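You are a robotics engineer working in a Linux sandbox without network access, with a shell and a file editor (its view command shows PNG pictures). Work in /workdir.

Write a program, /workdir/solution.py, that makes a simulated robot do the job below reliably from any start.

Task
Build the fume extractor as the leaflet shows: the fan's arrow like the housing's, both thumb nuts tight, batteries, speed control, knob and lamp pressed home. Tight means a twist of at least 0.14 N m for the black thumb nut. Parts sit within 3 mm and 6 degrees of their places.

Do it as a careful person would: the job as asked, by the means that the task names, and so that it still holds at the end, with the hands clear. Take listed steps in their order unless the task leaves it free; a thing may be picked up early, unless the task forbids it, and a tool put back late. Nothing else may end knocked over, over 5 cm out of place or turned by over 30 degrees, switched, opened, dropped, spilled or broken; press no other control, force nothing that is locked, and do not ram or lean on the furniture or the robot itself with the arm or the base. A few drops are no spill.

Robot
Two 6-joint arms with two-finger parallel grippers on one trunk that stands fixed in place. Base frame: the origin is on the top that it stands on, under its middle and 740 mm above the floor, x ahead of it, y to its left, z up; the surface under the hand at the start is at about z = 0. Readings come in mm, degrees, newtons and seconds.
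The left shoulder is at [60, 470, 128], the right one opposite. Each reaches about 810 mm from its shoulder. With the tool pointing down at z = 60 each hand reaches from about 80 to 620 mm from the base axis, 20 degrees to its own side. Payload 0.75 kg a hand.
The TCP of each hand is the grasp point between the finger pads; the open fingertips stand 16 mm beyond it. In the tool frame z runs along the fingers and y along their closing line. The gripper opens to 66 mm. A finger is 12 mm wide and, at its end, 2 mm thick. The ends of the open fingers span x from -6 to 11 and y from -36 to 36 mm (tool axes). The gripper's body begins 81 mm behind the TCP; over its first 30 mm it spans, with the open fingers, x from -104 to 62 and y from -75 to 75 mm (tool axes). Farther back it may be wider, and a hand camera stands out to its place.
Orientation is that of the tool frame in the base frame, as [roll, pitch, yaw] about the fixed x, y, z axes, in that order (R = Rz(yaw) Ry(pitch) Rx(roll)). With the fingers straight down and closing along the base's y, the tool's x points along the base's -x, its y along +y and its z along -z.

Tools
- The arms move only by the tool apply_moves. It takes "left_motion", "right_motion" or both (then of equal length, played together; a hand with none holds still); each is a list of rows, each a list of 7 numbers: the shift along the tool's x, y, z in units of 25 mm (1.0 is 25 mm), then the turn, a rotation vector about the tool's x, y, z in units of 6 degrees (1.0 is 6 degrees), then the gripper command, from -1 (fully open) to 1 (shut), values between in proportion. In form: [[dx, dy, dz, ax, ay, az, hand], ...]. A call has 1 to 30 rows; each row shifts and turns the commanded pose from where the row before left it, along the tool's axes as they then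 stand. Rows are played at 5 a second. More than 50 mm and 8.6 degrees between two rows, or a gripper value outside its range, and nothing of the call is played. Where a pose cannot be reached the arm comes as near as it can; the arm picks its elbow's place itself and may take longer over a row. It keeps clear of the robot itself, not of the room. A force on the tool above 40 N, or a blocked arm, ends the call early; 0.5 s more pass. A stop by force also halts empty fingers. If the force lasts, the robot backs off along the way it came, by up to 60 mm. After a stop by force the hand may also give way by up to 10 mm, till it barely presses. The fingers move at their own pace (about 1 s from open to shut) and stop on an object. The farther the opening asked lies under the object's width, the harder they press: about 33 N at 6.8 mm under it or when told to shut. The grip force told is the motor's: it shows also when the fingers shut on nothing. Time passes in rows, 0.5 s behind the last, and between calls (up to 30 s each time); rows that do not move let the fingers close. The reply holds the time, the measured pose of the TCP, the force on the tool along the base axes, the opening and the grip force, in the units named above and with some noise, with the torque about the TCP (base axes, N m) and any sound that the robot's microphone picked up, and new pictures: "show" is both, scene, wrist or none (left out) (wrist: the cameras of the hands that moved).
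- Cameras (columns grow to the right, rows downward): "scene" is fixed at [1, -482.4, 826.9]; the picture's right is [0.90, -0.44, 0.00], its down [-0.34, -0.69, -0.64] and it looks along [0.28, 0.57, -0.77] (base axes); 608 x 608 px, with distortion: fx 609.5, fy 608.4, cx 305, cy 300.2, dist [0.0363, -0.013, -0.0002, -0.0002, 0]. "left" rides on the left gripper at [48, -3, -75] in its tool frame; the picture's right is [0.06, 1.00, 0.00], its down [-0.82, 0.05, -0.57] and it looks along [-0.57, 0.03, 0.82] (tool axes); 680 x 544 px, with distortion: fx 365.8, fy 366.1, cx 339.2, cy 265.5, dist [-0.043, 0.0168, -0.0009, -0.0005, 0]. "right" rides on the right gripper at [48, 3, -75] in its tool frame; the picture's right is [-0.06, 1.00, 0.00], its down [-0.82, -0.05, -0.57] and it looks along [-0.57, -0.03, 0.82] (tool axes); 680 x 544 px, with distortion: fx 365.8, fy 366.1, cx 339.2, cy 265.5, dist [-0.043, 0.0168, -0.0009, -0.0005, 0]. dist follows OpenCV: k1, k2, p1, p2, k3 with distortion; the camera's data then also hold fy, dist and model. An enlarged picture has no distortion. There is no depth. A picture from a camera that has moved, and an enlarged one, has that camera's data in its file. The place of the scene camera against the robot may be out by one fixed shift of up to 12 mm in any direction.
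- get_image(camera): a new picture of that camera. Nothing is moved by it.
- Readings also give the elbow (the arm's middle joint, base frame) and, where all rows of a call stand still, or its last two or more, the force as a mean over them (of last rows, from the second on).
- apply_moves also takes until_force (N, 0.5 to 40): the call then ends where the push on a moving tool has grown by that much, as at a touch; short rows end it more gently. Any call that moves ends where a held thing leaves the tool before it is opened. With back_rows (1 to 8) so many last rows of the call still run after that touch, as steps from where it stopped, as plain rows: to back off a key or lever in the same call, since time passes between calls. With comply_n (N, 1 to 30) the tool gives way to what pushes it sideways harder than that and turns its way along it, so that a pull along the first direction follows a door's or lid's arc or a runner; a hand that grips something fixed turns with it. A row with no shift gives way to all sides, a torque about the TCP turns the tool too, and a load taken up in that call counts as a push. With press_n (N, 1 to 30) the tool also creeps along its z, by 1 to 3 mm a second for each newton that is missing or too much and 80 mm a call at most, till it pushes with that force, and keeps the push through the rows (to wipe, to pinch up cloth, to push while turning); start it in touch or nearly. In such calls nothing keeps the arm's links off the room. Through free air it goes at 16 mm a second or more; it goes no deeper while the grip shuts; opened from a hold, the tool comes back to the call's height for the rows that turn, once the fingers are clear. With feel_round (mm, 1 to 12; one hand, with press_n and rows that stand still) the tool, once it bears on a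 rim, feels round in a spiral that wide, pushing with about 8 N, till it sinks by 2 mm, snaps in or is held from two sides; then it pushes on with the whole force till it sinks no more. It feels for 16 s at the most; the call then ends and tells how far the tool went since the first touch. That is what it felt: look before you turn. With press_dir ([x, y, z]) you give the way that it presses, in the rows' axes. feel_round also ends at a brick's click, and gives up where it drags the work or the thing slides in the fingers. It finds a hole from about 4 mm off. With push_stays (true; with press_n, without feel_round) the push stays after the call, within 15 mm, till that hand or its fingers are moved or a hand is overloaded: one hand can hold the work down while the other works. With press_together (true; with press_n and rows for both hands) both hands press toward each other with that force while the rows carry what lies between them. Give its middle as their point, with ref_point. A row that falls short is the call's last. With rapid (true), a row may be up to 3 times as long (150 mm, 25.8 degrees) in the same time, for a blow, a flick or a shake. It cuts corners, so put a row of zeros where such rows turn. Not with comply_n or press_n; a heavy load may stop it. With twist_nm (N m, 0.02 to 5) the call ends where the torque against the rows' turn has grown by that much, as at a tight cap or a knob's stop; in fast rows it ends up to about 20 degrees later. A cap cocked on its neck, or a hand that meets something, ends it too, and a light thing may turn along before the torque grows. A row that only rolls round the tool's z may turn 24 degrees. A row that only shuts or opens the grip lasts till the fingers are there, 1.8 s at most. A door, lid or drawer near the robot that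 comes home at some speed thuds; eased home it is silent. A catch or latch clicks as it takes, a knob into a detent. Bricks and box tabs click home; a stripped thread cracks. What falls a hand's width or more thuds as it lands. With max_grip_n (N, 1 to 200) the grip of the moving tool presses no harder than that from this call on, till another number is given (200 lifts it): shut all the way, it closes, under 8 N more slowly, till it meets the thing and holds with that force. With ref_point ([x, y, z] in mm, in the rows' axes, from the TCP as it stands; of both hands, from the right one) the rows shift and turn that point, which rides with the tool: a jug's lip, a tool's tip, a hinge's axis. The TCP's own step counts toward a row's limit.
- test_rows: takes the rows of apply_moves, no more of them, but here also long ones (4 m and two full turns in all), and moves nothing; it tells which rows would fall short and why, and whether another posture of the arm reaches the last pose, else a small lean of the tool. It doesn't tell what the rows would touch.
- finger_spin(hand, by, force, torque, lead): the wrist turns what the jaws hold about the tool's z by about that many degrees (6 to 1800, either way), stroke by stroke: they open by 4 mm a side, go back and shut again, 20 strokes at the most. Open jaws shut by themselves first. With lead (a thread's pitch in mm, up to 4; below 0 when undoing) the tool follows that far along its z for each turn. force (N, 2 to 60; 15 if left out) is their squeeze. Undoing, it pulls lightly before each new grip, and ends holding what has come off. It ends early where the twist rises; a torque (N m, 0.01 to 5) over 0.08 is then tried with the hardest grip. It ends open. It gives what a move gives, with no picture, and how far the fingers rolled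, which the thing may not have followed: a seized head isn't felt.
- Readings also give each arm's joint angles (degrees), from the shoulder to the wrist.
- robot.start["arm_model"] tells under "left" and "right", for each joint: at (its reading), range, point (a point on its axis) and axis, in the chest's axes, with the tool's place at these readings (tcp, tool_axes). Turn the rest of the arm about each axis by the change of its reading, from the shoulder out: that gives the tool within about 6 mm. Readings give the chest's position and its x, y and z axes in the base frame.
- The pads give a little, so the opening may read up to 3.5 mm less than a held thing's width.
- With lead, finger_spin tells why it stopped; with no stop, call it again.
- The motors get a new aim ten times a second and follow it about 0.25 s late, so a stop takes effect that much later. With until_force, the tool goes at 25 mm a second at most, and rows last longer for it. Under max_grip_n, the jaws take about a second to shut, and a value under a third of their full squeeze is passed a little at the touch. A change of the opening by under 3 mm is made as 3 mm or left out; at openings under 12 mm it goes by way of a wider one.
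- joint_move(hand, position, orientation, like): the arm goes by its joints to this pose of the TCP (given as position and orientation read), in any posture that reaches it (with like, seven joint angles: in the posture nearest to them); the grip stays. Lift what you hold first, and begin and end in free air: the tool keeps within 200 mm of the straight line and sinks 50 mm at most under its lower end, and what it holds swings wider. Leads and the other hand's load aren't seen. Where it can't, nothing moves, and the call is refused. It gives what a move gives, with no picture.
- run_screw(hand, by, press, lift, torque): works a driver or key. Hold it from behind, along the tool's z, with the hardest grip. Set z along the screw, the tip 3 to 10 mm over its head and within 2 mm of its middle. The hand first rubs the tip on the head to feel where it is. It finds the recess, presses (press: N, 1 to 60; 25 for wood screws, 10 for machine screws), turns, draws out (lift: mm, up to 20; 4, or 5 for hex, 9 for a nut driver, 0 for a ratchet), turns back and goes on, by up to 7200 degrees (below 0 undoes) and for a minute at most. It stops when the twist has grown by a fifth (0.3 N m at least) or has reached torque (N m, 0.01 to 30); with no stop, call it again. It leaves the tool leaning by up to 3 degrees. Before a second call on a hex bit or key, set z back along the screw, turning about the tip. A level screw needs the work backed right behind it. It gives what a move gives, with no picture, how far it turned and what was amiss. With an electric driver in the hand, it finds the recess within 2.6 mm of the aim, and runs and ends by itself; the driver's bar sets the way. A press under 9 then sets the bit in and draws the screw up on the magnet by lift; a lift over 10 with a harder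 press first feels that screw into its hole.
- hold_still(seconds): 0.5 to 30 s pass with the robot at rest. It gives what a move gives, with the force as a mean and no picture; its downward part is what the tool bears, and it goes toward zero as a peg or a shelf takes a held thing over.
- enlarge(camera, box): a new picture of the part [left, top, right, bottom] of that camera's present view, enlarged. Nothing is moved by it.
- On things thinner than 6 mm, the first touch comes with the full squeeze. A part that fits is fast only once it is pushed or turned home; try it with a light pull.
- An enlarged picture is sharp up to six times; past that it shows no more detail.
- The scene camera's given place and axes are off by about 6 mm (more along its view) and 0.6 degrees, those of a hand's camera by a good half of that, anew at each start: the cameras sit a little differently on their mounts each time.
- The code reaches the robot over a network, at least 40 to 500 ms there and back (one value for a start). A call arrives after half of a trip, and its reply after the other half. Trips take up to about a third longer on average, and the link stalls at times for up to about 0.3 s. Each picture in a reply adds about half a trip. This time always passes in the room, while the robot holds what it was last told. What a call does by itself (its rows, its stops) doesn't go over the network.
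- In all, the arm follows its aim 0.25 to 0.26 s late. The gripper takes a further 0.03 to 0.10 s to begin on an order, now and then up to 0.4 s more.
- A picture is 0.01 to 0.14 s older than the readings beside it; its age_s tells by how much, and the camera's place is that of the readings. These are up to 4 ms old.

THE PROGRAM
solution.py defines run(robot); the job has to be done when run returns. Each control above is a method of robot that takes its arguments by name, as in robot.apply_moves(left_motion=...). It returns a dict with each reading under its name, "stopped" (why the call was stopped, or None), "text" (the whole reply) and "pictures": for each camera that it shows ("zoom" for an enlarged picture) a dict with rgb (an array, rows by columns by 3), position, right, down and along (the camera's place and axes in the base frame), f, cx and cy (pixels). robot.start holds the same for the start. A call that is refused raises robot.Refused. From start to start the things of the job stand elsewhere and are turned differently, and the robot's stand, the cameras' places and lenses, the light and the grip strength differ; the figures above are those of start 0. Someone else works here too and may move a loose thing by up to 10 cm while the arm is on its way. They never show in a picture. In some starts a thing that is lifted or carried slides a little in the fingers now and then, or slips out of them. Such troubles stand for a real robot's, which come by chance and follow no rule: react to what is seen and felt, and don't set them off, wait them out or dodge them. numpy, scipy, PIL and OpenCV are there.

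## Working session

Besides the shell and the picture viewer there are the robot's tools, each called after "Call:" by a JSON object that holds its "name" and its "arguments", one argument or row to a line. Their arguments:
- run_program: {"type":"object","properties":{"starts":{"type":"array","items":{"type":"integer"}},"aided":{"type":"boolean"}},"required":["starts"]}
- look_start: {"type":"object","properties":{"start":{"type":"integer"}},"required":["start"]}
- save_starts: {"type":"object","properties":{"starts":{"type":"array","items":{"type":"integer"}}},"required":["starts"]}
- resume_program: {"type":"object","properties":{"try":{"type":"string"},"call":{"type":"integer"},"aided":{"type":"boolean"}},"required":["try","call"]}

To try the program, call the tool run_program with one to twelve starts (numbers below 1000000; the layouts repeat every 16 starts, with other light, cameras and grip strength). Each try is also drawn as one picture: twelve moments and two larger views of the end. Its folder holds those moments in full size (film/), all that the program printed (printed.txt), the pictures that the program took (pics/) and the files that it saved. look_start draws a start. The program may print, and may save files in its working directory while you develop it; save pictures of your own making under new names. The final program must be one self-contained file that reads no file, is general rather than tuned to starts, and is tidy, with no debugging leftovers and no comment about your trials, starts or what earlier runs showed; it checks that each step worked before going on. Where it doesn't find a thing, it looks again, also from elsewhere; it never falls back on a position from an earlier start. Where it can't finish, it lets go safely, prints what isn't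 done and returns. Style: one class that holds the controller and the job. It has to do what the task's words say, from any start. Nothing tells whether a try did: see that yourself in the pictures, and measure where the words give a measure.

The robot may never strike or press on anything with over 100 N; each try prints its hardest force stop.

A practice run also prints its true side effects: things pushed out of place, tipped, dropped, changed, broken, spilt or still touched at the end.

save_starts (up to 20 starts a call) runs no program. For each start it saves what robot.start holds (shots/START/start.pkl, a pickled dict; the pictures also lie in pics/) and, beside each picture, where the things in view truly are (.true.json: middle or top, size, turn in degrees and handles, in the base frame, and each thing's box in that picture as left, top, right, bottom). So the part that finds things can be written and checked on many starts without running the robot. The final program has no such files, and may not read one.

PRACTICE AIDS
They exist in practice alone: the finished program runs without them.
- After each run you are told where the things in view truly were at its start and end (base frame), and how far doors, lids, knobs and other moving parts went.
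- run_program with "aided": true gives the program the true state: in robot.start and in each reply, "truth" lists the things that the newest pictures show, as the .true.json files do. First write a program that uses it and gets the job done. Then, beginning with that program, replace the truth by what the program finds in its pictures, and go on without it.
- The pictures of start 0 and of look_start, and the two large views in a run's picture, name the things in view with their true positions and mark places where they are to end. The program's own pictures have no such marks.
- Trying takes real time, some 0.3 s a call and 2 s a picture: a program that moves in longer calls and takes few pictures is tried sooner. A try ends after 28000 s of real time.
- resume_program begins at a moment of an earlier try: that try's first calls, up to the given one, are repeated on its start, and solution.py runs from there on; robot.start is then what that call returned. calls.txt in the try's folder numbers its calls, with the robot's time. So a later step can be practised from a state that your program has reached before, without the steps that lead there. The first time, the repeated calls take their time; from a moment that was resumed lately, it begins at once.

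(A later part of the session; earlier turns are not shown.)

```bash
cd /workdir && cat src/10_maths.py src/20_solids.py src/30_models.py
```

```text
"""Builds the fume extractor: finds the parts with the cameras, plans the grasps and fits part after part."""
import contextlib
import functools
import itertools
from types import SimpleNamespace as Record

import cv2
import numpy as np
from scipy import ndimage, optimize
from scipy.spatial import cKDTree
from scipy.spatial.transform import Rotation

# ---------------------------------------------------------------- poses (4 x 4 matrices, mm and degrees)

RAD = np.pi / 180
X, Y, Z = np.eye(3)


def unit(v):
    return v / np.maximum(np.linalg.norm(v, axis=-1, keepdims=True), 1e-12)


def turn(vector):
    return cv2.Rodrigues(np.asarray(vector, float) * RAD)[0]


def turn_vector(rotation):
    return Rotation.from_matrix(rotation[:3, :3]).as_rotvec() / RAD


def pose(place=(0, 0, 0), rotation=None):
    result = np.eye(4)
    result[:3, 3] = place
    if rotation is not None:
        result[:3, :3] = rotation
    return result


def turned(vector):
    return pose(rotation=turn(vector))


def inverse(a):
    return pose(-a[:3, :3].T @ a[:3, 3], a[:3, :3].T)


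def carry(a, points):
    return np.asarray(points, float) @ a[:3, :3].T + a[:3, 3]


def shifted(a, by):
    return pose(by) @ a


def nudged(a, step, pivot=None):
    """Pose a, turned by step[3:] about the pivot (its own origin if none) and shifted by step[:3]."""
    pivot = a[:3, 3] if pivot is None else pivot
    rotation = turn(step[3:])
    return pose(pivot - rotation @ pivot + step[:3], rotation) @ a


def difference(a, b, pivot=None):
    """The step that nudges b onto a."""
    pivot = b[:3, 3] if pivot is None else pivot
    change = a @ inverse(b)
    return np.r_[carry(change, pivot) - pivot, turn_vector(change)]


def angle_between(a, b):
    return np.arccos(np.clip(unit(a) @ unit(b), -1, 1)) / RAD


def swing(a, b):
    """The smallest rotation that takes direction a to direction b."""
    axis = np.cross(a, b)
    if np.linalg.norm(axis) < 1e-9:
        axis = np.cross(a, [0.36, 0.48, 0.8])
    return turn(unit(axis) * angle_between(a, b))


# ---------------------------------------------------------------- solids

TONES = {
    "board": (150, 185, 150), "table": (195, 190, 185), "housing": (72, 76, 84), "black": (28, 27, 26),
    "yellow": (225, 175, 20), "orange": (225, 110, 25), "red": (205, 45, 35), "blue": (45, 105, 185),
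    "white": (200, 195, 180), "green": (55, 185, 65), "steel": (185, 180, 172),
}
TONE = {name: index for index, name in enumerate(TONES)}
TONE_RGB = np.array(list(TONES.values()), float)


def rectangle(x0, x1, y0, y1, z):
    return np.array([[x0, y0, z], [x1, y0, z], [x1, y1, z], [x0, y1, z]], float)


def circle(radius, z, x=0.0, y=0.0, count=36):
    angles = np.arange(count) * 2 * np.pi / count
    return np.c_[x + radius * np.cos(angles), y + radius * np.sin(angles), np.full(count, float(z))]


def loft(rings, tone, traced=True):
    """A convex solid through a stack of rings. Rings of many corners make it round."""
    rings = np.array(rings, float)
    middle = rings.reshape(-1, 3).mean(0)
    onward = np.roll(rings, -1, axis=1)

    def outward(normals, points):
        return unit(normals) * np.where(((points - middle) * normals).sum(-1, keepdims=True) < 0, -1, 1)

    centres = (rings[:-1] + rings[1:] + onward[:-1] + onward[1:]) / 4
    sides = outward(np.cross(onward[1:] - rings[:-1], rings[1:] - onward[:-1]), centres)
    ends = rings[[0, -1]].mean(1)
    caps = outward(np.cross(rings[[0, -1]] - ends[:, None], onward[[0, -1]] - ends[:, None]).sum(1), ends)
    count = rings.shape[1]
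    smooth = count > 12
    faces = np.concatenate([np.broadcast_to(caps[0], (1, count, 3)), sides, np.broadcast_to(caps[1], (1, count, 3))])
    around = np.stack([rings, onward, faces[:-1], faces[1:]], 2).reshape(-1, 4, 3)
    along = np.stack([rings[:-1], rings[1:], np.roll(sides, 1, axis=1), sides], 2).reshape(-1, 4, 3)
    skip = 3 if smooth else 1
    normals = np.vstack([sides[:, ::skip].reshape(-1, 3), caps])
    offsets = (normals * np.vstack([centres[:, ::skip].reshape(-1, 3), ends])).sum(1)
    edges = np.concatenate([around, along]) if traced else np.zeros((0, 4, 3))
    return Record(planes=np.c_[normals, offsets], edges=edges, tone=TONE[tone], corners=rings.reshape(-1, 3),
                  smooth=(np.arange(len(edges)) >= len(around)) & smooth, mark=False)


def box(x0, x1, y0, y1, z0, z1, tone, traced=True):
    return loft([rectangle(x0, x1, y0, y1, z0), rectangle(x0, x1, y0, y1, z1)], tone, traced)


def block(levels, tone, x=0.0, y=0.0):
    """A solid through rectangles given as (half length, half width, height)."""
    return loft([rectangle(x - a, x + a, y - b, y + b, z) for a, b, z in levels], tone)


def lathe(levels, tone, x=0.0, y=0.0, traced=True):
    """A round solid through circles given as (radius, height)."""
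    return loft([circle(r, z, x, y) for r, z in levels], tone, traced)


def mark(outline, normal, tone):
    """A flat patch of another colour on a face: a print, a hole or an inlay."""
    outline = np.array(outline, float)
    piece = loft([outline, outline + 0.06 * np.asarray(normal)], tone)
    piece.edges = piece.edges[len(outline):2 * len(outline)]
    piece.smooth, piece.mark = piece.smooth[:len(outline)], True
    return piece


def moved(piece, a):
    normals = piece.planes[:, :3] @ a[:3, :3].T
    edges = piece.edges @ a[:3, :3].T
    edges[:, :2] += a[:3, 3]
    return Record(planes=np.c_[normals, piece.planes[:, 3] + normals @ a[:3, 3]], edges=edges, tone=piece.tone,
                  corners=carry(a, piece.corners), smooth=piece.smooth, mark=piece.mark)


def shape(pieces, spacing=2.0):
    """Joins pieces into one rigid shape, with points spaced along its edges."""
    edges = np.concatenate([p.edges for p in pieces])
    owner = np.concatenate([np.full(len(p.edges), i) for i, p in enumerate(pieces)])
    lengths = np.linalg.norm(edges[:, 1] - edges[:, 0], axis=1)
    smooth = np.concatenate([p.smooth for p in pieces])
    counts = np.maximum(1, np.round(lengths / np.maximum(spacing, lengths / 60))).astype(int)
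    which = np.repeat(np.arange(len(edges)), counts)
    share = np.concatenate([(np.arange(n) + 0.5) / n for n in counts] + [np.zeros(0)])
    start, end = edges[which, 0], edges[which, 1]
    corners = np.vstack([p.corners for p in pieces])
    marks = np.array([p.mark for p in pieces])
    return Record(
        pieces=pieces, edges=edges, which=which, share=share,
        points=start + (end - start) * share[:, None], tangents=unit(end - start), faces=edges[which, 2:],
        owner=owner[which], smooth=smooth[which], marks=marks, tones=np.array([p.tone for p in pieces]),
        weights=np.minimum(1, lengths / counts / spacing)[which],
        planes=np.vstack([p.planes for p in pieces]), starts=np.cumsum([0] + [len(p.planes) for p in pieces[:-1]]),
        corners=corners, low=corners.min(0), high=corners.max(0))


def ray_hits(form, origin, rays):
    """For each ray and piece, the multiple of the ray at which it enters the piece (infinite for a miss)."""
    normals = form.planes[:, :3].astype(np.float32)
    room = (form.planes[:, 3] - form.planes[:, :3] @ origin).astype(np.float32)
    rate = normals @ rays.T.astype(np.float32)
    rate[rate == 0] = 1e-9
    reach = room[:, None] / rate
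    enter = np.maximum.reduceat(np.where(rate < 0, reach, -np.inf), form.starts)
    leave = np.minimum.reduceat(np.where(rate > 0, reach, np.inf), form.starts)
    return np.where((enter < leave) & (enter > 0), enter, np.inf).T


def cast(bodies, origin, rays):
    """Follows rays through (shape, pose) bodies: the multiple of each ray at its hit, the tone and the body."""
    nearest = np.full(len(rays), np.inf)
    tones, found = np.full(len(rays), -1), np.full(len(rays), -1)
    square = (rays * rays).sum(1)
    for index, (form, where) in enumerate(bodies):
        middle = carry(where, (form.low + form.high) / 2) - origin
        radius = np.linalg.norm(form.high - form.low) / 2
        close = np.flatnonzero(middle @ middle - (rays @ middle) ** 2 / square < radius ** 2)
        if len(close):
            hits = ray_hits(form, carry(inverse(where), origin), rays[close] @ where[:3, :3])
            piece = hits.argmin(1)
            reach = hits[np.arange(len(close)), piece]
            better = reach < nearest[close]
            close = close[better]
            nearest[close], tones[close], found[close] = reach[better], form.tones[piece[better]], index
    return nearest, tones, found


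# ---------------------------------------------------------------- the things of the job
# The site frame has its origin on the table under the middle of the duct, and its y along the duct.
# A part's frame has its origin in the middle of its foot, and the site's axes once the part is fitted.

BOARD = Record(x0=-135.0, x1=144.0, y0=-380.0, y1=400.0, top=8.0)
FLOOR, WALL_TOP, LID_TOP, SHELF_TOP, STUD_TOP, STUD_X, SHELF_X = 14.0, 94.0, 114.0, 18.0, 126.0, 44.5, -78.0
SLOTS = [(55, 4), (38, 8), (19, 16), (-1, 12), (-28, 25), (-55, 4)]
HOLDERS = [(-55, 152, 25), (-55, 210, 12), (-55, 262, 16), (-55, 310, 8), (-55, 355, 4), (60, 355, 4)]
HOLDER_FLOOR, LEAFLET_X = 12.0, 205.0
PAD, TIP = np.array([4.0, 0.0, 11.0]), np.array([4.5, 0.0, 15.5])


def arrow(length, where):
    """A yellow arrow that points along -y, printed on the xy plane of the given pose."""
    shaft = rectangle(-0.115, 0.115, -0.07, 0.5, 0)
    head = np.array([[-0.29, -0.07, 0], [0.29, -0.07, 0], [0, -0.5, 0]])
    return [mark(carry(where, outline * length), where[:3, 2], "yellow") for outline in (shaft, head)]


def pocket(y, half_x, half_y, top):
    walls = []
    for side, (near, half) in enumerate([(half_x, half_y), (half_y, half_x)] * 2):
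        rings = [rectangle(near + lead, near + 3.3, -half - 3.3, half + 3.3, z)
                 for lead, z in ((0, SHELF_TOP), (0, top - 1.5), (3, top))]
        walls.append(moved(loft(rings, "housing"), pose((SHELF_X, y, 0), turn(Z * 90 * side))))
    return walls


def bench_pieces():
    """The work board with its holders and with the stops that the housing sits between."""
    top = BOARD.top
    return [box(BOARD.x0, BOARD.x1, BOARD.y0, BOARD.y1, 0, top, "board"),
            mark(rectangle(-128.6, -115.5, -348.7, -276.3, top), Z, "yellow"),
            box(-114, -105.3, -35, 35, top, 15, "black"), box(51.5, 60.1, -35, 35, top, 15, "black"),
            lathe([(9, top), (9, 20)], "black", -23, -280),
            *[box(-10, 40, side * 62.1, side * 71, top, 15, "black") for side in (-1, 1)],
            *[box(x - 44.4, x + 44.4, y - t / 2 - 4.3, y + t / 2 + 4.3, top, 25.4, "black") for x, y, t in HOLDERS],
            *[box(25.5, 74.5, y - 15.5, y + 15.5, top, 19.4, "black") for y in (-155, -220)]]


def housing_pieces():
    pieces = [box(-40.6, 40.6, -62, 62, BOARD.top, FLOOR, "housing"),
              box(-105, -51, -88, 88, BOARD.top, SHELF_TOP, "housing"),
              lathe([(8, SHELF_TOP), (8, 30)], "steel", SHELF_X, -70), mark(circle(2.9, 30, SHELF_X, -70), Z, "black"),
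              *pocket(72, 19.3, 10.3, 39.7), *pocket(30, 19.3, 10.3, 39.7), *pocket(-22, 13.3, 15.3, 27.7),
              *arrow(47.5, pose((-51, -0.5, 69.5), turn(-90 * Y)))]
    ends = [62] + [y + side * (t / 2 + 0.3) for y, t in SLOTS for side in (1, -1)] + [-62]
    for side in (-1, 1):
        pieces += [box(side * 40.6, side * 51, -62, 62, BOARD.top, WALL_TOP, "housing"),
                   lathe([(2.5, WALL_TOP), (2.5, STUD_TOP - 1), (1.5, STUD_TOP)], "steel", side * STUD_X)]
        pieces += [loft([rectangle(side * 35.5, side * 40.6, low + lead, high - lead, z)
                         for lead, z in ((0, FLOOR), (0, WALL_TOP - 2), (1.5, WALL_TOP))], "housing")
                   for high, low in zip(ends[::2], ends[1::2])]
        x = SHELF_X + 8 * side
        pieces += [mark(rectangle(x - 2.1, x + 2.1, y - 3.2, y + 3.2, SHELF_TOP), Z, "yellow") for y in (72, 30)]
    return pieces


def site_shape(housing):
    return shape(BENCH.pieces + [moved(piece, housing) for piece in HOUSING.pieces])


BENCH, HOUSING = shape(bench_pieces()), shape(housing_pieces())
TABLE = shape([box(-900, 900, -900, 900, -20, 0, "table", False)])


def finger_section(z, opening):
    """A finger's extent along the tool's x and y at a height z of the tool frame."""
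    levels = [-60, -50, -36, 15.5]
    return (np.interp(z, levels, [-29, -29, -22, -1]), np.interp(z, levels, [29, 29, 19, 10]),
            opening / 2 + np.interp(z, [-60, 15.5], [6, -0.5]), opening / 2 + np.interp(z, levels, [28, 26, 23, 1.5]))


def finger_shape(opening):
    """What the fingers hide from the hand's camera."""
    def ring(z, side):
        x0, x1, y0, y1 = finger_section(z, opening)
        return rectangle(x0 - 1, x1 + 1, side * (y0 - 1.2), side * (y1 + 1), z + 0.7)
    return shape([loft([ring(a, side), ring(b, side)], "black", False)
                  for side in (-1, 1) for a, b in ((-75, -50), (-50, -36), (-36, 15.5))])


@functools.lru_cache(64)
def gripper_points(opening):
    """Points on the gripper in the tool frame, each with the class of the margin that it needs."""
    def grid(x0, x1, y0, y1, z, spacing):
        xs, ys = (np.linspace(a, b, 2 + int(abs(b - a) / spacing)) for a, b in ((x0, x1), (y0, y1)))
        return [(x, y, z) for x in xs for y in ys if x in (x0, x1) or y in (y0, y1) or spacing > 10]
    tips, fingers, body = [], [], []
    for group, heights, spacing in ((tips, (15.5, 11, 6, 0), 4), (fingers, (-8, -16, -25, -36, -48, -60), 9)):
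        for z, side in itertools.product(heights, (-1, 1)):
            x0, x1, y0, y1 = finger_section(z, opening)
            group += grid(x0, x1, side * y0, side * y1, z, spacing)
    for x0, x1, half, heights, spacing in (
            (-21, 21, 77, (-75,), 11), (-21, 21, 77, (-89, -103), 22), (-20, 20, 30, (-60,), 22),
            (30, 62, 10, (-72, -95), 11), (-107, -30, 23, (-92, -135), 22), (-37, 25, 37, (-135, -170, -205, -235), 22)):
        for z in heights:
            body += grid(x0, x1, -half, half, z, spacing)
    return np.array(tips + fingers + body), np.repeat([0, 1, 2], [len(tips), len(fingers), len(body)])


def spins(step, axis=Z):
    return [turned(axis * angle) for angle in range(0, 360, step)]


def pinch(point, axis, width, cost=0.0, pad=PAD):
    """All grasps of a point with the fingers closing along an axis: the tool's pose in the part's frame, width and cost."""
    tools = [pose(point, swing(Y, side * axis) @ turn(Y * angle)) @ pose(-pad)
             for side in (1, -1) for angle in np.arange(0, 360, 7.5)]
    return [(tool, width, cost) for tool in tools]


def touches(point):
    """Poses of the tool with the fingertips down on a point, upright or leaning."""
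    return np.array([pose(point) @ spin @ turned((180 + lean) * Y) @ pose(-TIP)
                     for spin in spins(15) for lean in (0, 9, -9, 18, -18, 27, -27)])


def make_kind(name, pieces, tone, grasps, twins, entry, stands, lies=(), leans=(), lookalikes=None):
    """A sort of part. Twins are turns that leave it as it was, and lookalikes those that do so but for its
    marks. It may be set down as in stands, and be found so or as in lies and leans. Entry is the height over
    its seat at which it first meets its guides."""
    form = shape(pieces, 1.5)
    middle = (form.low + form.high) / 2
    tools, widths, costs = (np.array(column) for column in zip(*grasps))
    free = np.zeros(len(tools), bool)
    for width in set(widths):
        points = np.einsum("gij,pj->gpi", tools[widths == width, :3, :3], gripper_points(width + 2)[0])
        points = (points + tools[widths == width, None, :3, 3]).astype(np.float32)
        free[widths == width] = np.all([((points @ p.planes[:, :3].T - p.planes[:, 3]).max(-1) > 0).all(-1)
                                        for p in pieces if not p.mark], 0)
    free &= np.einsum("gci,gi->gc", form.corners - tools[:, None, :3, 3], tools[:, :3, 2]).min(1) > -28
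    rests, lookalikes = [turned(rest) for rest in (*stands, *lies, *leans)], np.array(lookalikes or twins)
    layouts = np.array([spin @ rest for rest in rests for spin in spins(15)])
    likeness = np.einsum("aij,tjk,bik->abt", layouts[:, :3, :3], lookalikes[:, :3, :3], layouts[:, :3, :3]).max(-1)
    return Record(name=name, form=form, middle=middle, tone=tone, tools=tools[free], widths=widths[free],
                  costs=costs[free],
                  twins=np.array(twins), lookalikes=lookalikes, round=len(twins) > 4, entry=entry,
                  rests=rests, stands=len(stands), flat_rests=len(stands) + len(lies),
                  lies=layouts[~np.tril(likeness > 2.99, -1).any(1)], radius=np.linalg.norm(form.high - middle),
                  size=np.clip(np.median(form.high - form.low), 18, 50))


def plate(name, thickness, tone, medium=None):
    half, tab = thickness / 2, min(thickness, 8)
    pieces = [box(-40, 40, -half, half, 0, 80, tone), box(-11, 11, -tab / 2, tab / 2, 80, 94, tone)]
    if medium:
        face = rectangle(-34, 34, 6, 74, 0)[:, [0, 2, 1]]
        pieces += [mark(face + side * half * Y, side * Y, medium) for side in (-1, 1)]
    grasps = pinch((0, 0, 87.5), Y, tab, 15) + pinch((0, 0, 87), X, 22) + [
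        grasp for side in (-1, 1) for corner in (1.0, 8.0)
        for grasp in pinch((0, side * (tab / 2 - 0.8), 86), X, 22, 25 - thickness, np.array([corner, 0, 14]))]
    return make_kind(name, pieces, tone, grasps, spins(180), WALL_TOP - FLOOR, stands=[90 * X], lies=[0 * X])


def fan_kind():
    pieces = [box(-40, 40, -12.5, 12.5, 0, 80, "black"), *arrow(20, pose((0, 0, 80)))]
    for side, radius, tone in ((1, 37.3, "black"), (-1, 37.3, "black"), (1, 15, "black"), (-1, 12, "yellow")):
        centre = [0, side * (12.5 + 0.05 * (radius < 20)), 40]
        pieces.append(mark(circle(radius, 0)[:, [0, 2, 1]] + centre, side * Y, tone))
    quarters = [pose(40 * Z) @ spin @ pose(-40 * Z) for spin in spins(90, Y)]
    grasps = [grasp for quarter in quarters for place in ((0, 0, 70), (25, 0, 65))
              for grasp in pinch(carry(quarter, place), Y, 25, place[0] / 3)]
    return make_kind("fan", pieces, "black", grasps, spins(360), WALL_TOP - FLOOR,
                     stands=[0 * Y, 90 * Y, -90 * Y], lies=[180 * Y, 90 * X, -90 * X],
                     lookalikes=[quarter @ flip for quarter in quarters for flip in spins(180)])


FAN = fan_kind()
FLEECE = plate("fleece filter", 8, "white")
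PLEATED = plate("pleated filter", 16, "blue", "black")
CARBON = plate("carbon filter", 12, "red", "black")
GRILLE = plate("grille", 4, "steel")
LID = make_kind(
    "lid", [box(-51, 51, -62, 62, 0, 20, "orange"), block([(6.8, 38.8, 34), (6.8, 38.8, 42), (5, 37, 44)], "black"),
            *[box(-6.6, 6.6, side * 27.6, side * 36.5, 20, 34, "black") for side in (-1, 1)],
            *[mark(circle(2.9, 20, side * STUD_X), Z, "black") for side in (-1, 1)]],
    "orange", pinch((0, 0, 38.5), X, 14), spins(180), STUD_TOP - WALL_TOP, stands=[0 * X])
NUT = make_kind(
    "thumb nut", [lathe([(6, 0), (6, 3.2)], "black"), lathe([(10.7, 3.2), (10.7, 12)], "black"),
                  mark(circle(2.8, 12), Z, "black"), mark(circle(2.8, 0), -Z, "black")],
    "black", pinch((0, 0, 7.6), Y, 21.4, pad=np.array([4.0, 0, 12.5])) + pinch((0, 0, 6), Z, 12, 5),
    spins(15), STUD_TOP - LID_TOP, stands=[0 * X, 90 * Y], lies=[180 * Y], leans=[22 * Y, 45 * Y, 150 * Y])
BATTERY = make_kind(
    "battery", [block([(18, 9, 0), (19, 10, 1), (19, 10, 62.3)], "yellow"), box(-19, 19, -10, 10, 62.3, 70, "black")],
    "yellow", pinch((0, 0, 59), Y, 20) + [
        grasp for z, cost in ((48, 0), (22, 0), (35, 3), (61, 5), (9, 5)) for y in (0, 7, -7)
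        for grasp in pinch((0, y, z), X, 38, cost + abs(y))],
    spins(180), 39.7 - SHELF_TOP, stands=[0 * X, 90 * X], lies=[90 * Y, 180 * X])
CONTROL = make_kind(
    "speed control", [block([(12, 14, 0), (13, 15, 1), (13, 15, 26)], "white"), lathe([(4.8, 26), (4.8, 29.7)], "steel"),
                      lathe([(3, 29.7), (3, 40.3), (2.3, 41)], "steel")],
    "white", [grasp for axis, across, width in ((Y, X, 30), (X, Y, 26)) for aside in (0, 7, -7)
              for grasp in pinch(19 * Z + aside * across, axis, width, abs(aside))] + [
        grasp for angle in (0, 45, 90, 135) for grasp in pinch(37.8 * Z, turn(angle * Z) @ X, 6, 4)
        if grasp[0][2, 2] < -0.92],
    spins(180), 27.7 - SHELF_TOP, stands=[0 * X, 90 * Y, 90 * X])
LAMP = make_kind(
    "lamp", [lathe([(1.9, 0), (2.5, 0.6), (2.5, 12)], "steel"), lathe([(6.2, 12), (7.1, 13), (7.1, 38)], "black"),
             lathe([(8.3, 38), (9, 38.7), (9, 51.5), (6.4, 54)], "green")],
    "green", pinch((0, 0, 27), Y, 14.2) + pinch((0, 0, 45), Y, 18), spins(15), 30 - SHELF_TOP,
    stands=[86 * Y], lies=[180 * Y])
KNOB = make_kind(
    "knob", [lathe([(9.7, 0), (9.7, 15), (9, 16)], "red"), mark(circle(8.9, 16), Z, "white")],
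    "red", pinch((0, 0, 9), Y, 19.5), spins(15), 11.0, stands=[0 * X, 90 * Y], lies=[180 * Y])

PUSH_FITS = [BATTERY, CONTROL, LAMP, KNOB]
STEPS = [(FAN, (0, -28, FLOOR)), (FLEECE, (0, 38, FLOOR)), (PLEATED, (0, 19, FLOOR)), (CARBON, (0, -1, FLOOR)),
         (GRILLE, (0, 55, FLOOR)), (GRILLE, (0, -55, FLOOR)), (LID, (0, 0, WALL_TOP)),
         (NUT, (STUD_X, 0, LID_TOP)), (NUT, (-STUD_X, 0, LID_TOP)),
         (BATTERY, (SHELF_X, 30, SHELF_TOP)), (BATTERY, (SHELF_X, 72, SHELF_TOP)),
         (CONTROL, (SHELF_X, -22, SHELF_TOP)), (LAMP, (SHELF_X, -70, SHELF_TOP)), (KNOB, (SHELF_X, -22, 48))]
```

```bash
cd /workdir && cat src/40_vision.py src/45_finding.py
```

```text
# ---------------------------------------------------------------- pictures and edge fitting

def make_view(picture):
    """A picture with its lens; at is the camera's pose as the robot gives it."""
    axes = np.c_[picture["right"], picture["down"], picture["along"]]
    u, _, v = np.linalg.svd(axes)
    rgb = np.asarray(picture["rgb"])
    return Record(rgb=rgb, smooth=cv2.GaussianBlur(rgb.astype(np.float32), (0, 0), 0.7),
                  at=pose(picture["position"], u @ v), size=np.array(rgb.shape[1::-1]),
                  focal=np.array([picture["f"], picture.get("fy", picture["f"])], float),
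                  centre=np.array([picture["cx"], picture["cy"]], float),
                  lens=np.array(picture.get("dist", np.zeros(5)), float), blockers=[],
                  slopes=None, masks=None, ground=None)


def distort(view, flat):
    k1, k2, p1, p2, k3 = view.lens
    x, y = flat[..., 0], flat[..., 1]
    r2 = np.minimum(x * x + y * y, 2.0)
    scale = 1 + r2 * (k1 + r2 * (k2 + r2 * k3))
    return np.stack([x * scale + 2 * p1 * x * y + p2 * (r2 + 2 * x * x),
                     y * scale + p1 * (r2 + 2 * y * y) + 2 * p2 * x * y], -1)


def project(view, points):
    local = (np.asarray(points, float) - view.at[:3, 3]) @ view.at[:3, :3]
    return distort(view, local[..., :2] / np.maximum(local[..., 2:], 1e-3)) * view.focal + view.centre


def rays_through(view, pixels):
    wanted = (np.asarray(pixels, float) - view.centre) / view.focal
    flat = wanted.copy()
    for _ in range(5):
        flat += wanted - distort(view, flat)
    return np.concatenate([flat, np.ones(flat.shape[:-1] + (1,))], -1) @ view.at[:3, :3].T


def in_picture(view, pixels, margin=0.0):
    return ((pixels >= margin) & (pixels <= view.size - 1 - margin)).all(-1)


def colours_at(view, pixels):
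    grid = pixels.astype(np.float32).reshape(len(pixels), -1, 2)
    found = cv2.remap(view.smooth, grid, None, cv2.INTER_LINEAR, borderMode=cv2.BORDER_REPLICATE)
    return found.reshape(pixels.shape[:-1] + (3,))


def trace(view, form, where, others=(), limit=900):
    """The edge points of a shape that a view should show, with the change of colour across each."""
    eye = view.at[:3, 3]
    local_eye = carry(inverse(where), eye)
    facing = np.einsum("nkj,nj->nk", form.faces, unit(local_eye - form.points))
    front = facing > 0
    rim = front[:, 0] != front[:, 1]
    printed = form.marks[form.owner]
    crease = front.all(1) & ~form.smooth & ((form.faces[:, 0] * form.faces[:, 1]).sum(1) < 0.9)
    chosen = np.flatnonzero(np.where(printed, facing[:, 1] > 0.15, rim | crease))
    pixels = project(view, carry(where, form.points[chosen]))
    chosen = chosen[in_picture(view, pixels, 4)]
    chosen = chosen[::1 + len(chosen) // (2 * limit)]
    points, tangents = carry(where, form.points[chosen]), form.tangents[chosen] @ where[:3, :3].T
    pixels = project(view, points)
    along = project(view, points + 0.1 * tangents) - pixels
    depth = (points - eye) @ view.at[:3, 2]
    length = np.linalg.norm(along, axis=1) * 10 * depth / view.focal[0]
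    normals = unit(along)[:, ::-1] * [1, -1]
    bodies = [(form, where), *others]
    sides = np.stack([pixels - 0.8 * normals, pixels + 0.8 * normals])
    reach, tones, found = (a.reshape(2, -1) for a in cast(bodies, eye, rays_through(view, sides).reshape(-1, 3)))
    gap = reach - depth
    slack = 1.0 + 4 * depth / view.focal[0]
    own = (found == 0) & (np.abs(gap) < 3 * slack)
    seen = (gap.min(0) > -3 * slack) & own.any(0) & (length > 0.25) & ((gap > -0.3 * slack) | own).all(0)
    differ = tones[0] != tones[1]
    seen &= differ | (np.abs(gap).max(0) > 4 * slack) | (crease[chosen] & own.all(0))
    if view.blockers:
        wide = np.stack([pixels - 3 * normals, pixels + 3 * normals])
        blocked = cast(view.blockers, eye, rays_through(view, wide).reshape(-1, 3))[0].reshape(2, -1)
        seen &= (blocked > depth).all(0)
    known = differ & (tones >= 0).all(0)
    change = np.where(known[:, None], TONE_RGB[tones[1]] - TONE_RGB[tones[0]], 0)
    strength = np.linalg.norm(change, axis=1)
    weights = form.weights[chosen] * np.minimum(length, 1) * np.where(differ, 1.0, 0.6)
    return Record(index=chosen[seen], local=form.points[chosen][seen], normals=normals[seen], pixels=pixels[seen],
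                  change=(unit(change) * (strength > 70)[:, None])[seen], weights=weights[seen],
                  plain=(~differ)[seen], tones=tones.T[seen], own=own.T[seen])


def edge_profiles(view, edges, reach):
    """How strongly the picture shows the expected edge at half-pixel steps across each edge point."""
    steps = np.arange(-reach - 0.5, reach + 0.75, 0.5)
    line = edges.pixels[:, None] + steps[None, :, None] * edges.normals[:, None]
    aside = edges.normals[:, None, ::-1] * [1, -1]
    colours = (colours_at(view, line) + colours_at(view, line + aside) + colours_at(view, line - aside)) / 3
    slope = (colours[:, 2:] - colours[:, :-2]) * (90 / (colours[:, 1:-1].mean(-1, keepdims=True) + 40)) ** 0.25
    signed = np.einsum("nsc,nc->ns", slope, edges.change)
    size = np.linalg.norm(slope, axis=-1)
    return steps[1:-1], np.where(edges.change.any(1)[:, None], np.where(signed > 0.3 * size, size, 0), size)


def edge_peaks(steps, profiles):
    """The local maxima of the profiles: their places to a fraction of a pixel, and their heights."""
    left, middle, right = profiles[:, :-2], profiles[:, 1:-1], profiles[:, 2:]
    peak = (middle >= left) & (middle > right) & (middle > 2.5)
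    places = steps[1:-1] + 0.25 * (left - right) / np.minimum(left - 2 * middle + right, -1e-6) * peak
    return places, np.where(peak, middle, 0)


def edge_jacobian(view, points, normals, pivot):
    """How far a nudge about the pivot moves each point across its edge, in pixels."""
    local = (points - view.at[:3, 3]) @ view.at[:3, :3]
    across = normals * view.focal / local[:, 2:]
    push = np.c_[across, -(across * local[:, :2]).sum(1) / local[:, 2]] @ view.at[:3, :3].T
    return np.c_[push, np.cross(points - pivot, push) * RAD]


def fit(views, form, where, spread, others=(), prior=None, pivot=None, reaches=(6, 3), limit=900):
    """Refines a shape's pose till its edges lie on those of the views. Spread holds it to the prior pose."""
    prior = where if prior is None else prior
    pivot = carry(where, (form.low + form.high) / 2) if pivot is None else pivot
    spread = np.asarray(spread, float)
    hold = np.diag(spread ** -2) if spread.ndim == 1 else spread
    result = Record(pose=where, score=0.0, count=0.0, information=np.zeros((6, 6)), pivot=pivot, matches=[])
    for reach in reaches:
        traces = []
        for view in views:
            edges = trace(view, form, where, others, limit)
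            if len(edges.index):
                traces.append((view, edges, *edge_peaks(*edge_profiles(view, edges, reach + 1))))
        if not traces:
            return result
        for width in np.geomspace(0.6 * reach, max(0.2 * reach, 0.6), 5):
            information, pull, hits, count, matches = np.zeros((6, 6)), np.zeros(6), 0.0, 0.0, []
            for view, edges, places, heights in traces:
                points = carry(where, edges.local)
                now = ((project(view, points) - edges.pixels) * edges.normals).sum(1)
                off = places - now[:, None]
                value = heights / (heights + 12) * np.exp(-0.5 * (off / (1.5 * width)) ** 2)
                rows, best = np.arange(len(now)), value.argmax(1)
                miss, height = off[rows, best], heights[rows, best]
                sure = height / (height + np.where(edges.plain, 3, 8))
                weight = edges.weights * sure / (1 + (miss / width) ** 2) ** 2
                jacobian = edge_jacobian(view, points, edges.normals, pivot)
                information += jacobian.T @ (jacobian * weight[:, None])
                pull += jacobian.T @ (weight * miss)
                hits += edges.weights @ (np.minimum(1, 1.5 * sure) * np.exp(-0.5 * miss ** 2))
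                count += edges.weights.sum()
                matches.append(Record(view=view, edges=edges, miss=miss, weight=weight, now=now))
            step = np.linalg.solve(information + hold, pull - hold @ difference(where, prior, pivot))
            where = nudged(where, step, pivot)
        result = Record(pose=where, score=hits / count, count=count, information=information, pivot=pivot,
                        matches=matches)
    return result


def slope_maps(view):
    """For eight directions, how clearly an edge across that direction passes near each pixel."""
    if view.slopes is None:
        dx, dy = (cv2.Sobel(view.smooth, cv2.CV_32F, *order, scale=0.125) for order in ((1, 0), (0, 1)))
        xx, xy, yy = (cv2.GaussianBlur((a * b).sum(-1), (0, 0), 0.8) for a, b in ((dx, dx), (dx, dy), (dy, dy)))
        size = np.sqrt(xx + yy)
        clear = np.clip(size / (size + 6) - 0.2, 0, None) / (xx + yy + 1e-3)
        view.slopes = np.stack([
            cv2.GaussianBlur(cv2.dilate(clear * np.maximum((xx - yy) * np.cos(a) + 2 * xy * np.sin(a), 0)
                                        .astype(np.float32), np.ones((3, 3))), (0, 0), 1.0)
            for a in np.arange(8) * np.pi / 4]).astype(np.float16)
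    return view.slopes.astype(np.float32)


def directions(normals):
    return np.round(np.arctan2(normals[:, 1], normals[:, 0]) * 8 / np.pi).astype(int) % 8


def slid(maps, layers, pixels, weights, reach):
    """For every shift within reach, the weighted sum that some pixels collect from maps padded by that reach."""
    total = np.zeros((2 * reach + 1, 2 * reach + 1), np.float32)
    pixels = np.round(pixels).astype(int).clip(0, np.array(maps.shape[:0:-1]) - 2 * reach - 1)
    for layer, (u, v), weight in zip(layers.tolist(), pixels.tolist(), weights.tolist()):
        total += weight * maps[layer, v:v + 2 * reach + 1, u:u + 2 * reach + 1]
    return total


def sweep(view, form, where, others, reach, rolls=(0,), scales=(1,), keep=3):
    """Slides a shape's outline over the picture; returns the poses at which it matches best."""
    edges = trace(view, form, where, others, 300)
    if len(edges.index) < 8:
        return []
    maps = np.pad(slope_maps(view), ((0, 0), (reach, reach), (reach, reach)), constant_values=0.15)
    middle = edges.pixels.mean(0)
    found = []
    for roll, scale in itertools.product(rolls, scales):
        spin = turn([0, 0, roll])[:2, :2]
        total = slid(maps, directions(edges.normals @ spin.T), (edges.pixels - middle) @ spin.T * scale + middle,
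                     edges.weights, reach)
        for v, u in np.argwhere(total == ndimage.maximum_filter(total, 9)):
            found.append((total[v, u], roll, scale, np.array([u, v]) - reach))
    found.sort(key=lambda item: -item[0])
    eye, poses, taken = view.at[:3, 3], [], []
    ray = unit(rays_through(view, middle))
    distance = np.linalg.norm(carry(where, edges.local).mean(0) - eye)
    for _, roll, scale, shift in found:
        if all(np.abs(shift - other).max() > 4 for other in taken):
            taken.append(shift)
            rotation = swing(ray, unit(rays_through(view, middle + shift))) @ turn(ray * roll)
            poses.append(pose(eye - rotation @ eye, rotation) @ shifted(where, ray * distance * (1 / scale - 1)))
            if len(poses) == keep:
                break
    return poses


def seek_site(view, site, others, pivot):
    """Fits the site to a view whose camera may be well off its pose."""
    def best_of(starts):
        return max((fit([view], site, start, [10, 10, 10, 2, 2, 2], others, pivot=pivot, reaches=(8, 5, 3), limit=500)
                    for start in starts), key=lambda result: result.score)

    best = best_of([np.eye(4), *sweep(view, site, np.eye(4), others, 70, (-5, -2.5, 0, 2.5, 5), (0.96, 1, 1.04))])
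    for tilt in (2.0, 4.0, 2.0):
        if best.score < 0.68 and best.matches:
            focus = carry(best.pose, np.median(best.matches[0].edges.local, axis=0))
            best = best_of([best.pose] + [nudged(best.pose, np.r_[0, 0, 0, tilt * spin[:3, 0]], focus)
                                          for spin in spins(60)])
    return best


# ---------------------------------------------------------------- finding things in pictures

SEARCH_GRID = np.stack(np.meshgrid(np.arange(-330.0, 196, 5), np.arange(-470.0, 471, 5)), -1)


def tone_masks(view):
    """For each tone, the pixels that could show it."""
    if view.masks is None:
        hue, colour, value = cv2.split(cv2.cvtColor(view.smooth / 255, cv2.COLOR_RGB2HSV))
        value = value / max(np.percentile(value, 80), 0.45)

        def hues(low, high, least, darkest=0.2):
            return ((hue - low) % 360 < (high - low) % 360) & (colour > least) & (value > darkest)
        board = hues(75, 175, 0.12, 0.36) & (colour < 0.5)
        pale = (colour < 0.36) & (value > 0.42) & ~board
        grey = (colour < 0.5) | (value < 0.22)
        masks = dict(board=board, table=pale, white=pale, steel=pale | (value > 0.25) & ~board,
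                     housing=grey & (value < 0.75), black=grey & (value < 0.5) & ~board, yellow=hues(36, 62, 0.55),
                     orange=hues(13, 36, 0.6), red=hues(340, 22, 0.55, 0.15), blue=hues(195, 235, 0.42),
                     green=hues(95, 150, 0.5))
        view.masks = np.stack([masks[name] for name in TONES])
    return view.masks


def hull(pixels):
    return cv2.convexHull(np.clip(pixels, -2e3, 3e3).astype(np.float32))[:, 0]


def grown(mask, by):
    return cv2.dilate(mask.astype(np.uint8), np.ones((2 * by + 1,) * 2, np.uint8)) > 0


def explained(view, bodies):
    """The pixels that show the fingers, the leaflet, the bare ground or a known body."""
    masks = tone_masks(view)
    if view.ground is None:
        grid = np.stack(np.meshgrid(*(np.arange(0, n, 4) + 1.5 for n in view.size)), -1)
        eye, rays = view.at[:3, 3], rays_through(view, grid)
        x, y, _ = np.moveaxis(eye + rays * (BOARD.top / 2 - eye[2]) / np.minimum(rays[..., 2:], -1e-3), -1, 0)
        hidden = np.isfinite(cast(view.blockers, eye, rays.reshape(-1, 3))[0]).reshape(x.shape) | (x > LEAFLET_X)
        hidden, board, table = (cv2.resize(grown(mask, 1).astype(np.uint8), tuple(view.size)) > 0
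                                for mask in (hidden, inside_board(x, y) > -3, inside_board(x, y) < 3))
        pale = masks[TONE["table"]] & table & ~hidden
        cream = np.log(view.smooth + 10) @ np.array([2.0, 0.5, -1.5], np.float32)
        usual = cv2.blur(cream * pale, (91, 91)) / (cv2.blur(pale.astype(np.float32), (91, 91)) + 1e-4)
        view.ground = hidden | board & masks[TONE["board"]] | pale & (cv2.blur(cream, (3, 3)) < usual + 0.14)
    cover = np.zeros(masks.shape, np.uint8)
    for form, where in bodies:
        for piece in form.pieces:
            corners = carry(where, piece.corners)
            if piece.tone > TONE["table"] and ((corners - view.at[:3, 3]) @ view.at[:3, 2]).min() > 5:
                outline = np.round(hull(project(view, corners))).astype(np.int32)
                cv2.fillConvexPoly(cover[piece.tone], outline, 1)
                cv2.polylines(cover[piece.tone], [outline], True, 1, 5)
    return view.ground | (cover & masks).any(0)


def inside_board(x, y):
    return np.minimum(np.minimum(x - BOARD.x0, BOARD.x1 - x), np.minimum(y - BOARD.y0, BOARD.y1 - y))


def ground_level(place):
    return BOARD.top * (inside_board(place[..., 0], place[..., 1]) > 0)


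def set_down(kind, lie, place, level=None):
    """The pose of a part that is turned as given, has its middle over a place and touches the ground."""
    rotation = lie[:3, :3]
    level = ground_level(np.asarray(place)) if level is None else level
    x, y, _ = np.r_[place[:2], 0] - rotation @ kind.middle
    return pose((x, y, level - (kind.form.corners @ rotation[2]).min()), rotation)


def unhidden(view, places, bodies, margin):
    """Which of the places a view has in its picture with nothing in front of them."""
    rays = places - view.at[:3, 3]
    seen = (rays @ view.at[:3, 2] > 25) & in_picture(view, project(view, places), margin)
    seen[seen] = cast([*view.blockers, *bodies], view.at[:3, 3], rays[seen])[0] > 0.98
    return seen


def filled(sums, pixels, half):
    """The share of set pixels in squares around some pixels, from a mask's integral picture."""
    (u0, v0), (u1, v1) = (np.round(pixels + side * half[:, None]).clip(0, np.array(sums.shape[::-1]) - 1).astype(int).T
                          for side in (-1, 1))
    return (sums[v1, u1] - sums[v0, u1] - sums[v1, u0] + sums[v0, u0]) / np.maximum((u1 - u0) * (v1 - v0), 1)


def likely_places(views, kind, others, floor):
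    """Places at which the views agree that something new of a kind's tone lies, each with its share of the votes.
    Floor gives the height at which it would lie for each point of the search grid, or NaN where it can't be."""
    places = np.dstack([SEARCH_GRID, floor + kind.size / 2]).reshape(-1, 3)
    votes, voters = np.zeros(len(places)), np.full(len(places), 0.25)
    for view in views:
        novel = tone_masks(view)[TONE[kind.tone]] & view.novel
        sums = cv2.integral(cv2.morphologyEx(novel.astype(np.uint8), cv2.MORPH_OPEN, np.ones((2, 2), np.uint8)))
        seen = unhidden(view, places, others, 3)
        rays = places[seen] - view.at[:3, 3]
        pixels, scale = project(view, places[seen]), view.focal[0] / (rays @ view.at[:3, 2])
        inner, outer = (filled(sums, pixels, half * scale) for half in (0.55 * kind.size, 1.3 * kind.radius + 6))
        excess = np.maximum(inner - 1.5 * outer, 0)
        weights = np.minimum(1, (300 / np.linalg.norm(rays, axis=1)) ** 3)
        votes[seen] += weights * excess / (excess + 0.08)
        voters[seen] += weights
    share = cv2.GaussianBlur((votes / voters).reshape(floor.shape), (0, 0), kind.size / 20)
    peaks = np.flatnonzero((share == ndimage.maximum_filter(share, 1 + 2 * int(kind.size / 7))) & (share > 0.12)
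                           & np.isfinite(floor))
    return sorted(zip(places[peaks], share.ravel()[peaks]), key=lambda item: -item[1])


def guesses(view, kind, place, level, keep):
    """The resting poses near a place in which a part would best explain a view."""
    eye = view.at[:3, 3]
    reach = int((8 + 0.6 * kind.radius) * view.focal[0] / np.linalg.norm(place - eye))
    gains = np.where(tone_masks(view), view.novel, -1.0).astype(np.float32)
    border = ((0, 0), (reach, reach), (reach, reach))
    gains, slopes = np.pad(gains, border), np.pad(slope_maps(view) - 0.2, border)
    ranked = []
    for lie in kind.lies:
        where = set_down(kind, lie, place, level)
        pixels = project(view, carry(where, kind.form.corners))
        grid = np.stack(np.meshgrid(*np.linspace(pixels.min(0), pixels.max(0), 14).T), -1).reshape(-1, 2)
        tones = cast([(kind.form, where)], eye, rays_through(view, grid))[1]
        hit = (tones >= 0) & in_picture(view, grid)
        edges = trace(view, kind.form, where, (), 60)
        cell = np.ptp(pixels, axis=0).prod() / 13 ** 2
        total = (slid(gains, tones[hit], grid[hit], np.full(hit.sum(), np.sqrt(cell / max(hit.sum(), 1))), reach)
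                 + slid(slopes, directions(edges.normals), edges.pixels,
                        edges.weights * np.sqrt(cell * hit.sum()) * 2 / max(edges.weights.sum(), 1e-6), reach))
        middle = carry(where, kind.middle)
        ray = rays_through(view, project(view, middle) + np.unravel_index(total.argmax(), total.shape)[::-1] - reach)
        ranked.append((total.max(), shifted(where, eye + ray * (middle[2] - eye[2]) / ray[2] - middle)))
    chosen = []
    for _, where in sorted(ranked, key=lambda item: -item[0]):
        if len(chosen) < keep and not any(alike(kind, where, other, 25) for other in chosen):
            chosen.append(where)
    return chosen


def nearest_twin(kind, where, other, twins=None):
    """Of the poses that put a part's body where it is, the one that is turned most like another."""
    options = where @ (kind.twins if twins is None else twins)
    return options[(options[:, :3, :3] * other[:3, :3]).sum((1, 2)).argmax()]


def alike(kind, a, b, degrees):
    return np.linalg.norm(difference(nearest_twin(kind, a, b, kind.lookalikes), b)[3:]) < degrees


def agreement(view, form, where, others):
    """How well a view's colours agree with a shape at a pose, and the share of the shape that is in sight."""
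    corners = carry(where, form.corners)
    if ((corners - view.at[:3, 3]) @ view.at[:3, 2]).min() < 5:
        return 0.0, 0.0
    pixels = project(view, corners)
    grid = np.stack(np.meshgrid(*np.linspace(pixels.min(0), pixels.max(0), 56).T), -1).reshape(-1, 2)
    rays = rays_through(view, grid)
    reach, tones, _ = cast([(form, where)], view.at[:3, 3], rays)
    hit = np.isfinite(reach)
    seen = hit & in_picture(view, grid)
    seen[seen] = cast([*others, *view.blockers], view.at[:3, 3], rays[seen])[0] > reach[seen] - 2
    if not seen.any():
        return 0.0, 0.0
    u, v = np.round(grid[seen]).astype(int).T
    counts = np.bincount(tones[seen], minlength=len(TONES))
    hits = np.bincount(tones[seen], tone_masks(view)[tones[seen], v, u], len(TONES))
    return (hits / np.sqrt(np.maximum(counts, 1))).sum() / np.sqrt(counts).sum(), seen.sum() / hit.sum()


def judged(views, kind, where, others, spread, reaches=(6, 3)):
    """A part's pose fitted to views, with two figures from 0 to 1 for how well they bear it out: quality for a
    part that is sought, and belief, which allows for shade and reflections, for one that is expected there."""
    result = fit(views, kind.form, where, spread, others, reaches=reaches, limit=250)
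    colours, shares = np.array([agreement(view, kind.form, result.pose, others) for view in views]).T
    colour, outline = colours @ shares / max(shares.sum(), 1e-6), result.score * min(1.0, 2.5 * shares.max())
    result.quality, result.belief = outline * colour ** 2, outline * min(1.0, 0.25 + 1.25 * colour)
    return result


def levelled(kind, where):
    """The pose of a part that lies about so, if it lies flat on the board or the table."""
    up = where[2, :3]
    ups = np.array([rest[2, :3] @ twin[:3, :3] for rest in kind.rests[:kind.flat_rests] for twin in kind.twins])
    best = ups[(ups @ up).argmax()]
    if kind.round:
        best = np.r_[unit(up[:2] + 1e-9) * np.linalg.norm(best[:2]), best[2]]
    return set_down(kind, pose(rotation=swing(where[:3, :3] @ best, Z) @ where[:3, :3]), carry(where, kind.middle))


def locate(views, kind, where, others, reaches=(6, 3)):
    """Fits a loose part: flat on the ground, unless the views clearly say otherwise."""
    free = judged(views, kind, where, others, [5, 5, 2.5, 8, 8, 10], reaches)
    flat = judged(views, kind, levelled(kind, free.pose), others, [3, 3, 0.05, 0.05, 0.05, 5], reaches[-2:])
    corners = carry(flat.pose, kind.form.corners)
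    on_rim = abs(inside_board(corners[:, 0], corners[:, 1]).clip(-6, 6).mean()) < 5.9
    return flat if flat.quality > free.quality - (0.03 if on_rim else 0.2) else free


def views_of(views, kind, place, others, count):
    """The views that show a part at a place best: from nearby, and with little in front of it."""
    around = place + np.vstack([circle(0.7 * kind.radius, 0.3 * kind.size, count=8), [0, 0, 0.3 * kind.size]])
    worth = np.array([unhidden(view, around, others, 3).mean() ** 3 / np.linalg.norm(place - view.at[:3, 3])
                      for view in views])
    return [views[i] for i in np.argsort(-worth)[:count] if worth[i] > 0.15 * worth.max()]


def search(views, kind, others, floor, count=1):
    """The best places at which the views show parts of a kind that are not among the known bodies."""
    found = []

    def weigh(where):
        near = views_of(views, kind, carry(where, kind.middle), others, 3)
        return locate(near, kind, where, others, (5 + kind.radius / 8, 5, 3)) if near else Record(quality=0.0)

    for view in views:
        view.novel = ~explained(view, others)
    for place, share in likely_places(views, kind, others, floor)[:count + 4]:
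        if sum(result.quality > 0.45 for result in found) >= count:
            break
        tries = [weigh(where) for view in views_of(views, kind, place, others, 2)
                 for where in guesses(view, kind, place, place[2] - kind.size / 2, 2)]
        for result in sorted((result for result in tries if result.quality > 0.1), key=lambda r: -r.quality)[:1]:
            middle = carry(result.pose, kind.middle)
            strayed = np.linalg.norm((middle - place)[:2]) > kind.radius + 5
            result.quality *= min(1.0, share / 0.4) * (0.6 if strayed else 1.0) * (middle[0] < LEAFLET_X)
            found.append(result)
        found.sort(key=lambda result: -result.quality)
        middles = [carry(result.pose, kind.middle) for result in found]
        found = [result for i, result in enumerate(found)
                 if all(np.linalg.norm(middles[i] - middle) > 0.7 * kind.size for middle in middles[:i])]
    return found


def arrow_turn(views, kind, where, others):
    """Of the poses that put a part's body where it is, the one whose yellow marks the views show, and by how
    many square mm of yellow it beats the next."""
    options = where @ kind.lookalikes
    scores = np.zeros(len(options))
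    for view in views:
        pixels = project(view, carry(where, kind.form.corners))
        low, high = pixels.min(0).clip(0, view.size - 1), pixels.max(0).clip(0, view.size - 1)
        grid = np.stack(np.meshgrid(*np.linspace(low, high, 110).T), -1).reshape(-1, 2)
        rays = rays_through(view, grid)
        reach = cast([(kind.form, where)], view.at[:3, 3], rays)[0]
        seen = reach < cast([*others, *view.blockers], view.at[:3, 3], rays)[0]
        u, v = np.round(grid[seen]).astype(int).T
        areas = np.prod((high - low) / 110 / view.focal) * reach[seen] ** 2
        worth = np.where(tone_masks(view)[TONE["yellow"], v, u], 1.0, -0.7) * areas
        scores += [worth @ (cast([(kind.form, o)], view.at[:3, 3], rays[seen])[1] == TONE["yellow"]) for o in options]
    return options[scores.argmax()], scores.max() - np.sort(scores)[-2]


def rough_site(view):
    """The site's pose in the base frame, from where the scene picture shows the green board."""
    cell = 5.0
    xs, ys = np.arange(-300, 1000, cell), np.arange(-800, 800, cell)
    pixels = project(view, np.stack([*np.meshgrid(xs, ys), np.full((len(ys), len(xs)), BOARD.top)], -1))
    u, v = np.moveaxis(np.round(pixels).clip(0, view.size - 1).astype(int), -1, 0)
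    masks = tone_masks(view)
    seen = (1.0 * masks[TONE["board"], v, u] - masks[TONE["table"], v, u]) * in_picture(view, pixels)
    span = np.arange(-460, 461, cell)
    grid = np.stack(np.meshgrid(span, span), -1)
    best = (-np.inf, None)
    for yaw in np.arange(-45, 46, 1.5):
        x, y = np.moveaxis(grid @ turn(yaw * Z)[:2, :2], -1, 0)
        pattern = np.where(inside_board(x, y) > 0, 1.0, -1.0 * (inside_board(x, y) > -40))
        match = cv2.matchTemplate(seen.astype(np.float32), pattern.astype(np.float32), cv2.TM_CCORR)
        _, value, _, (column, row) = cv2.minMaxLoc(match)
        if value > best[0]:
            best = (value, pose((xs[column] + 460, ys[row] + 460, 0), turn(yaw * Z)))
    return best[1]
```

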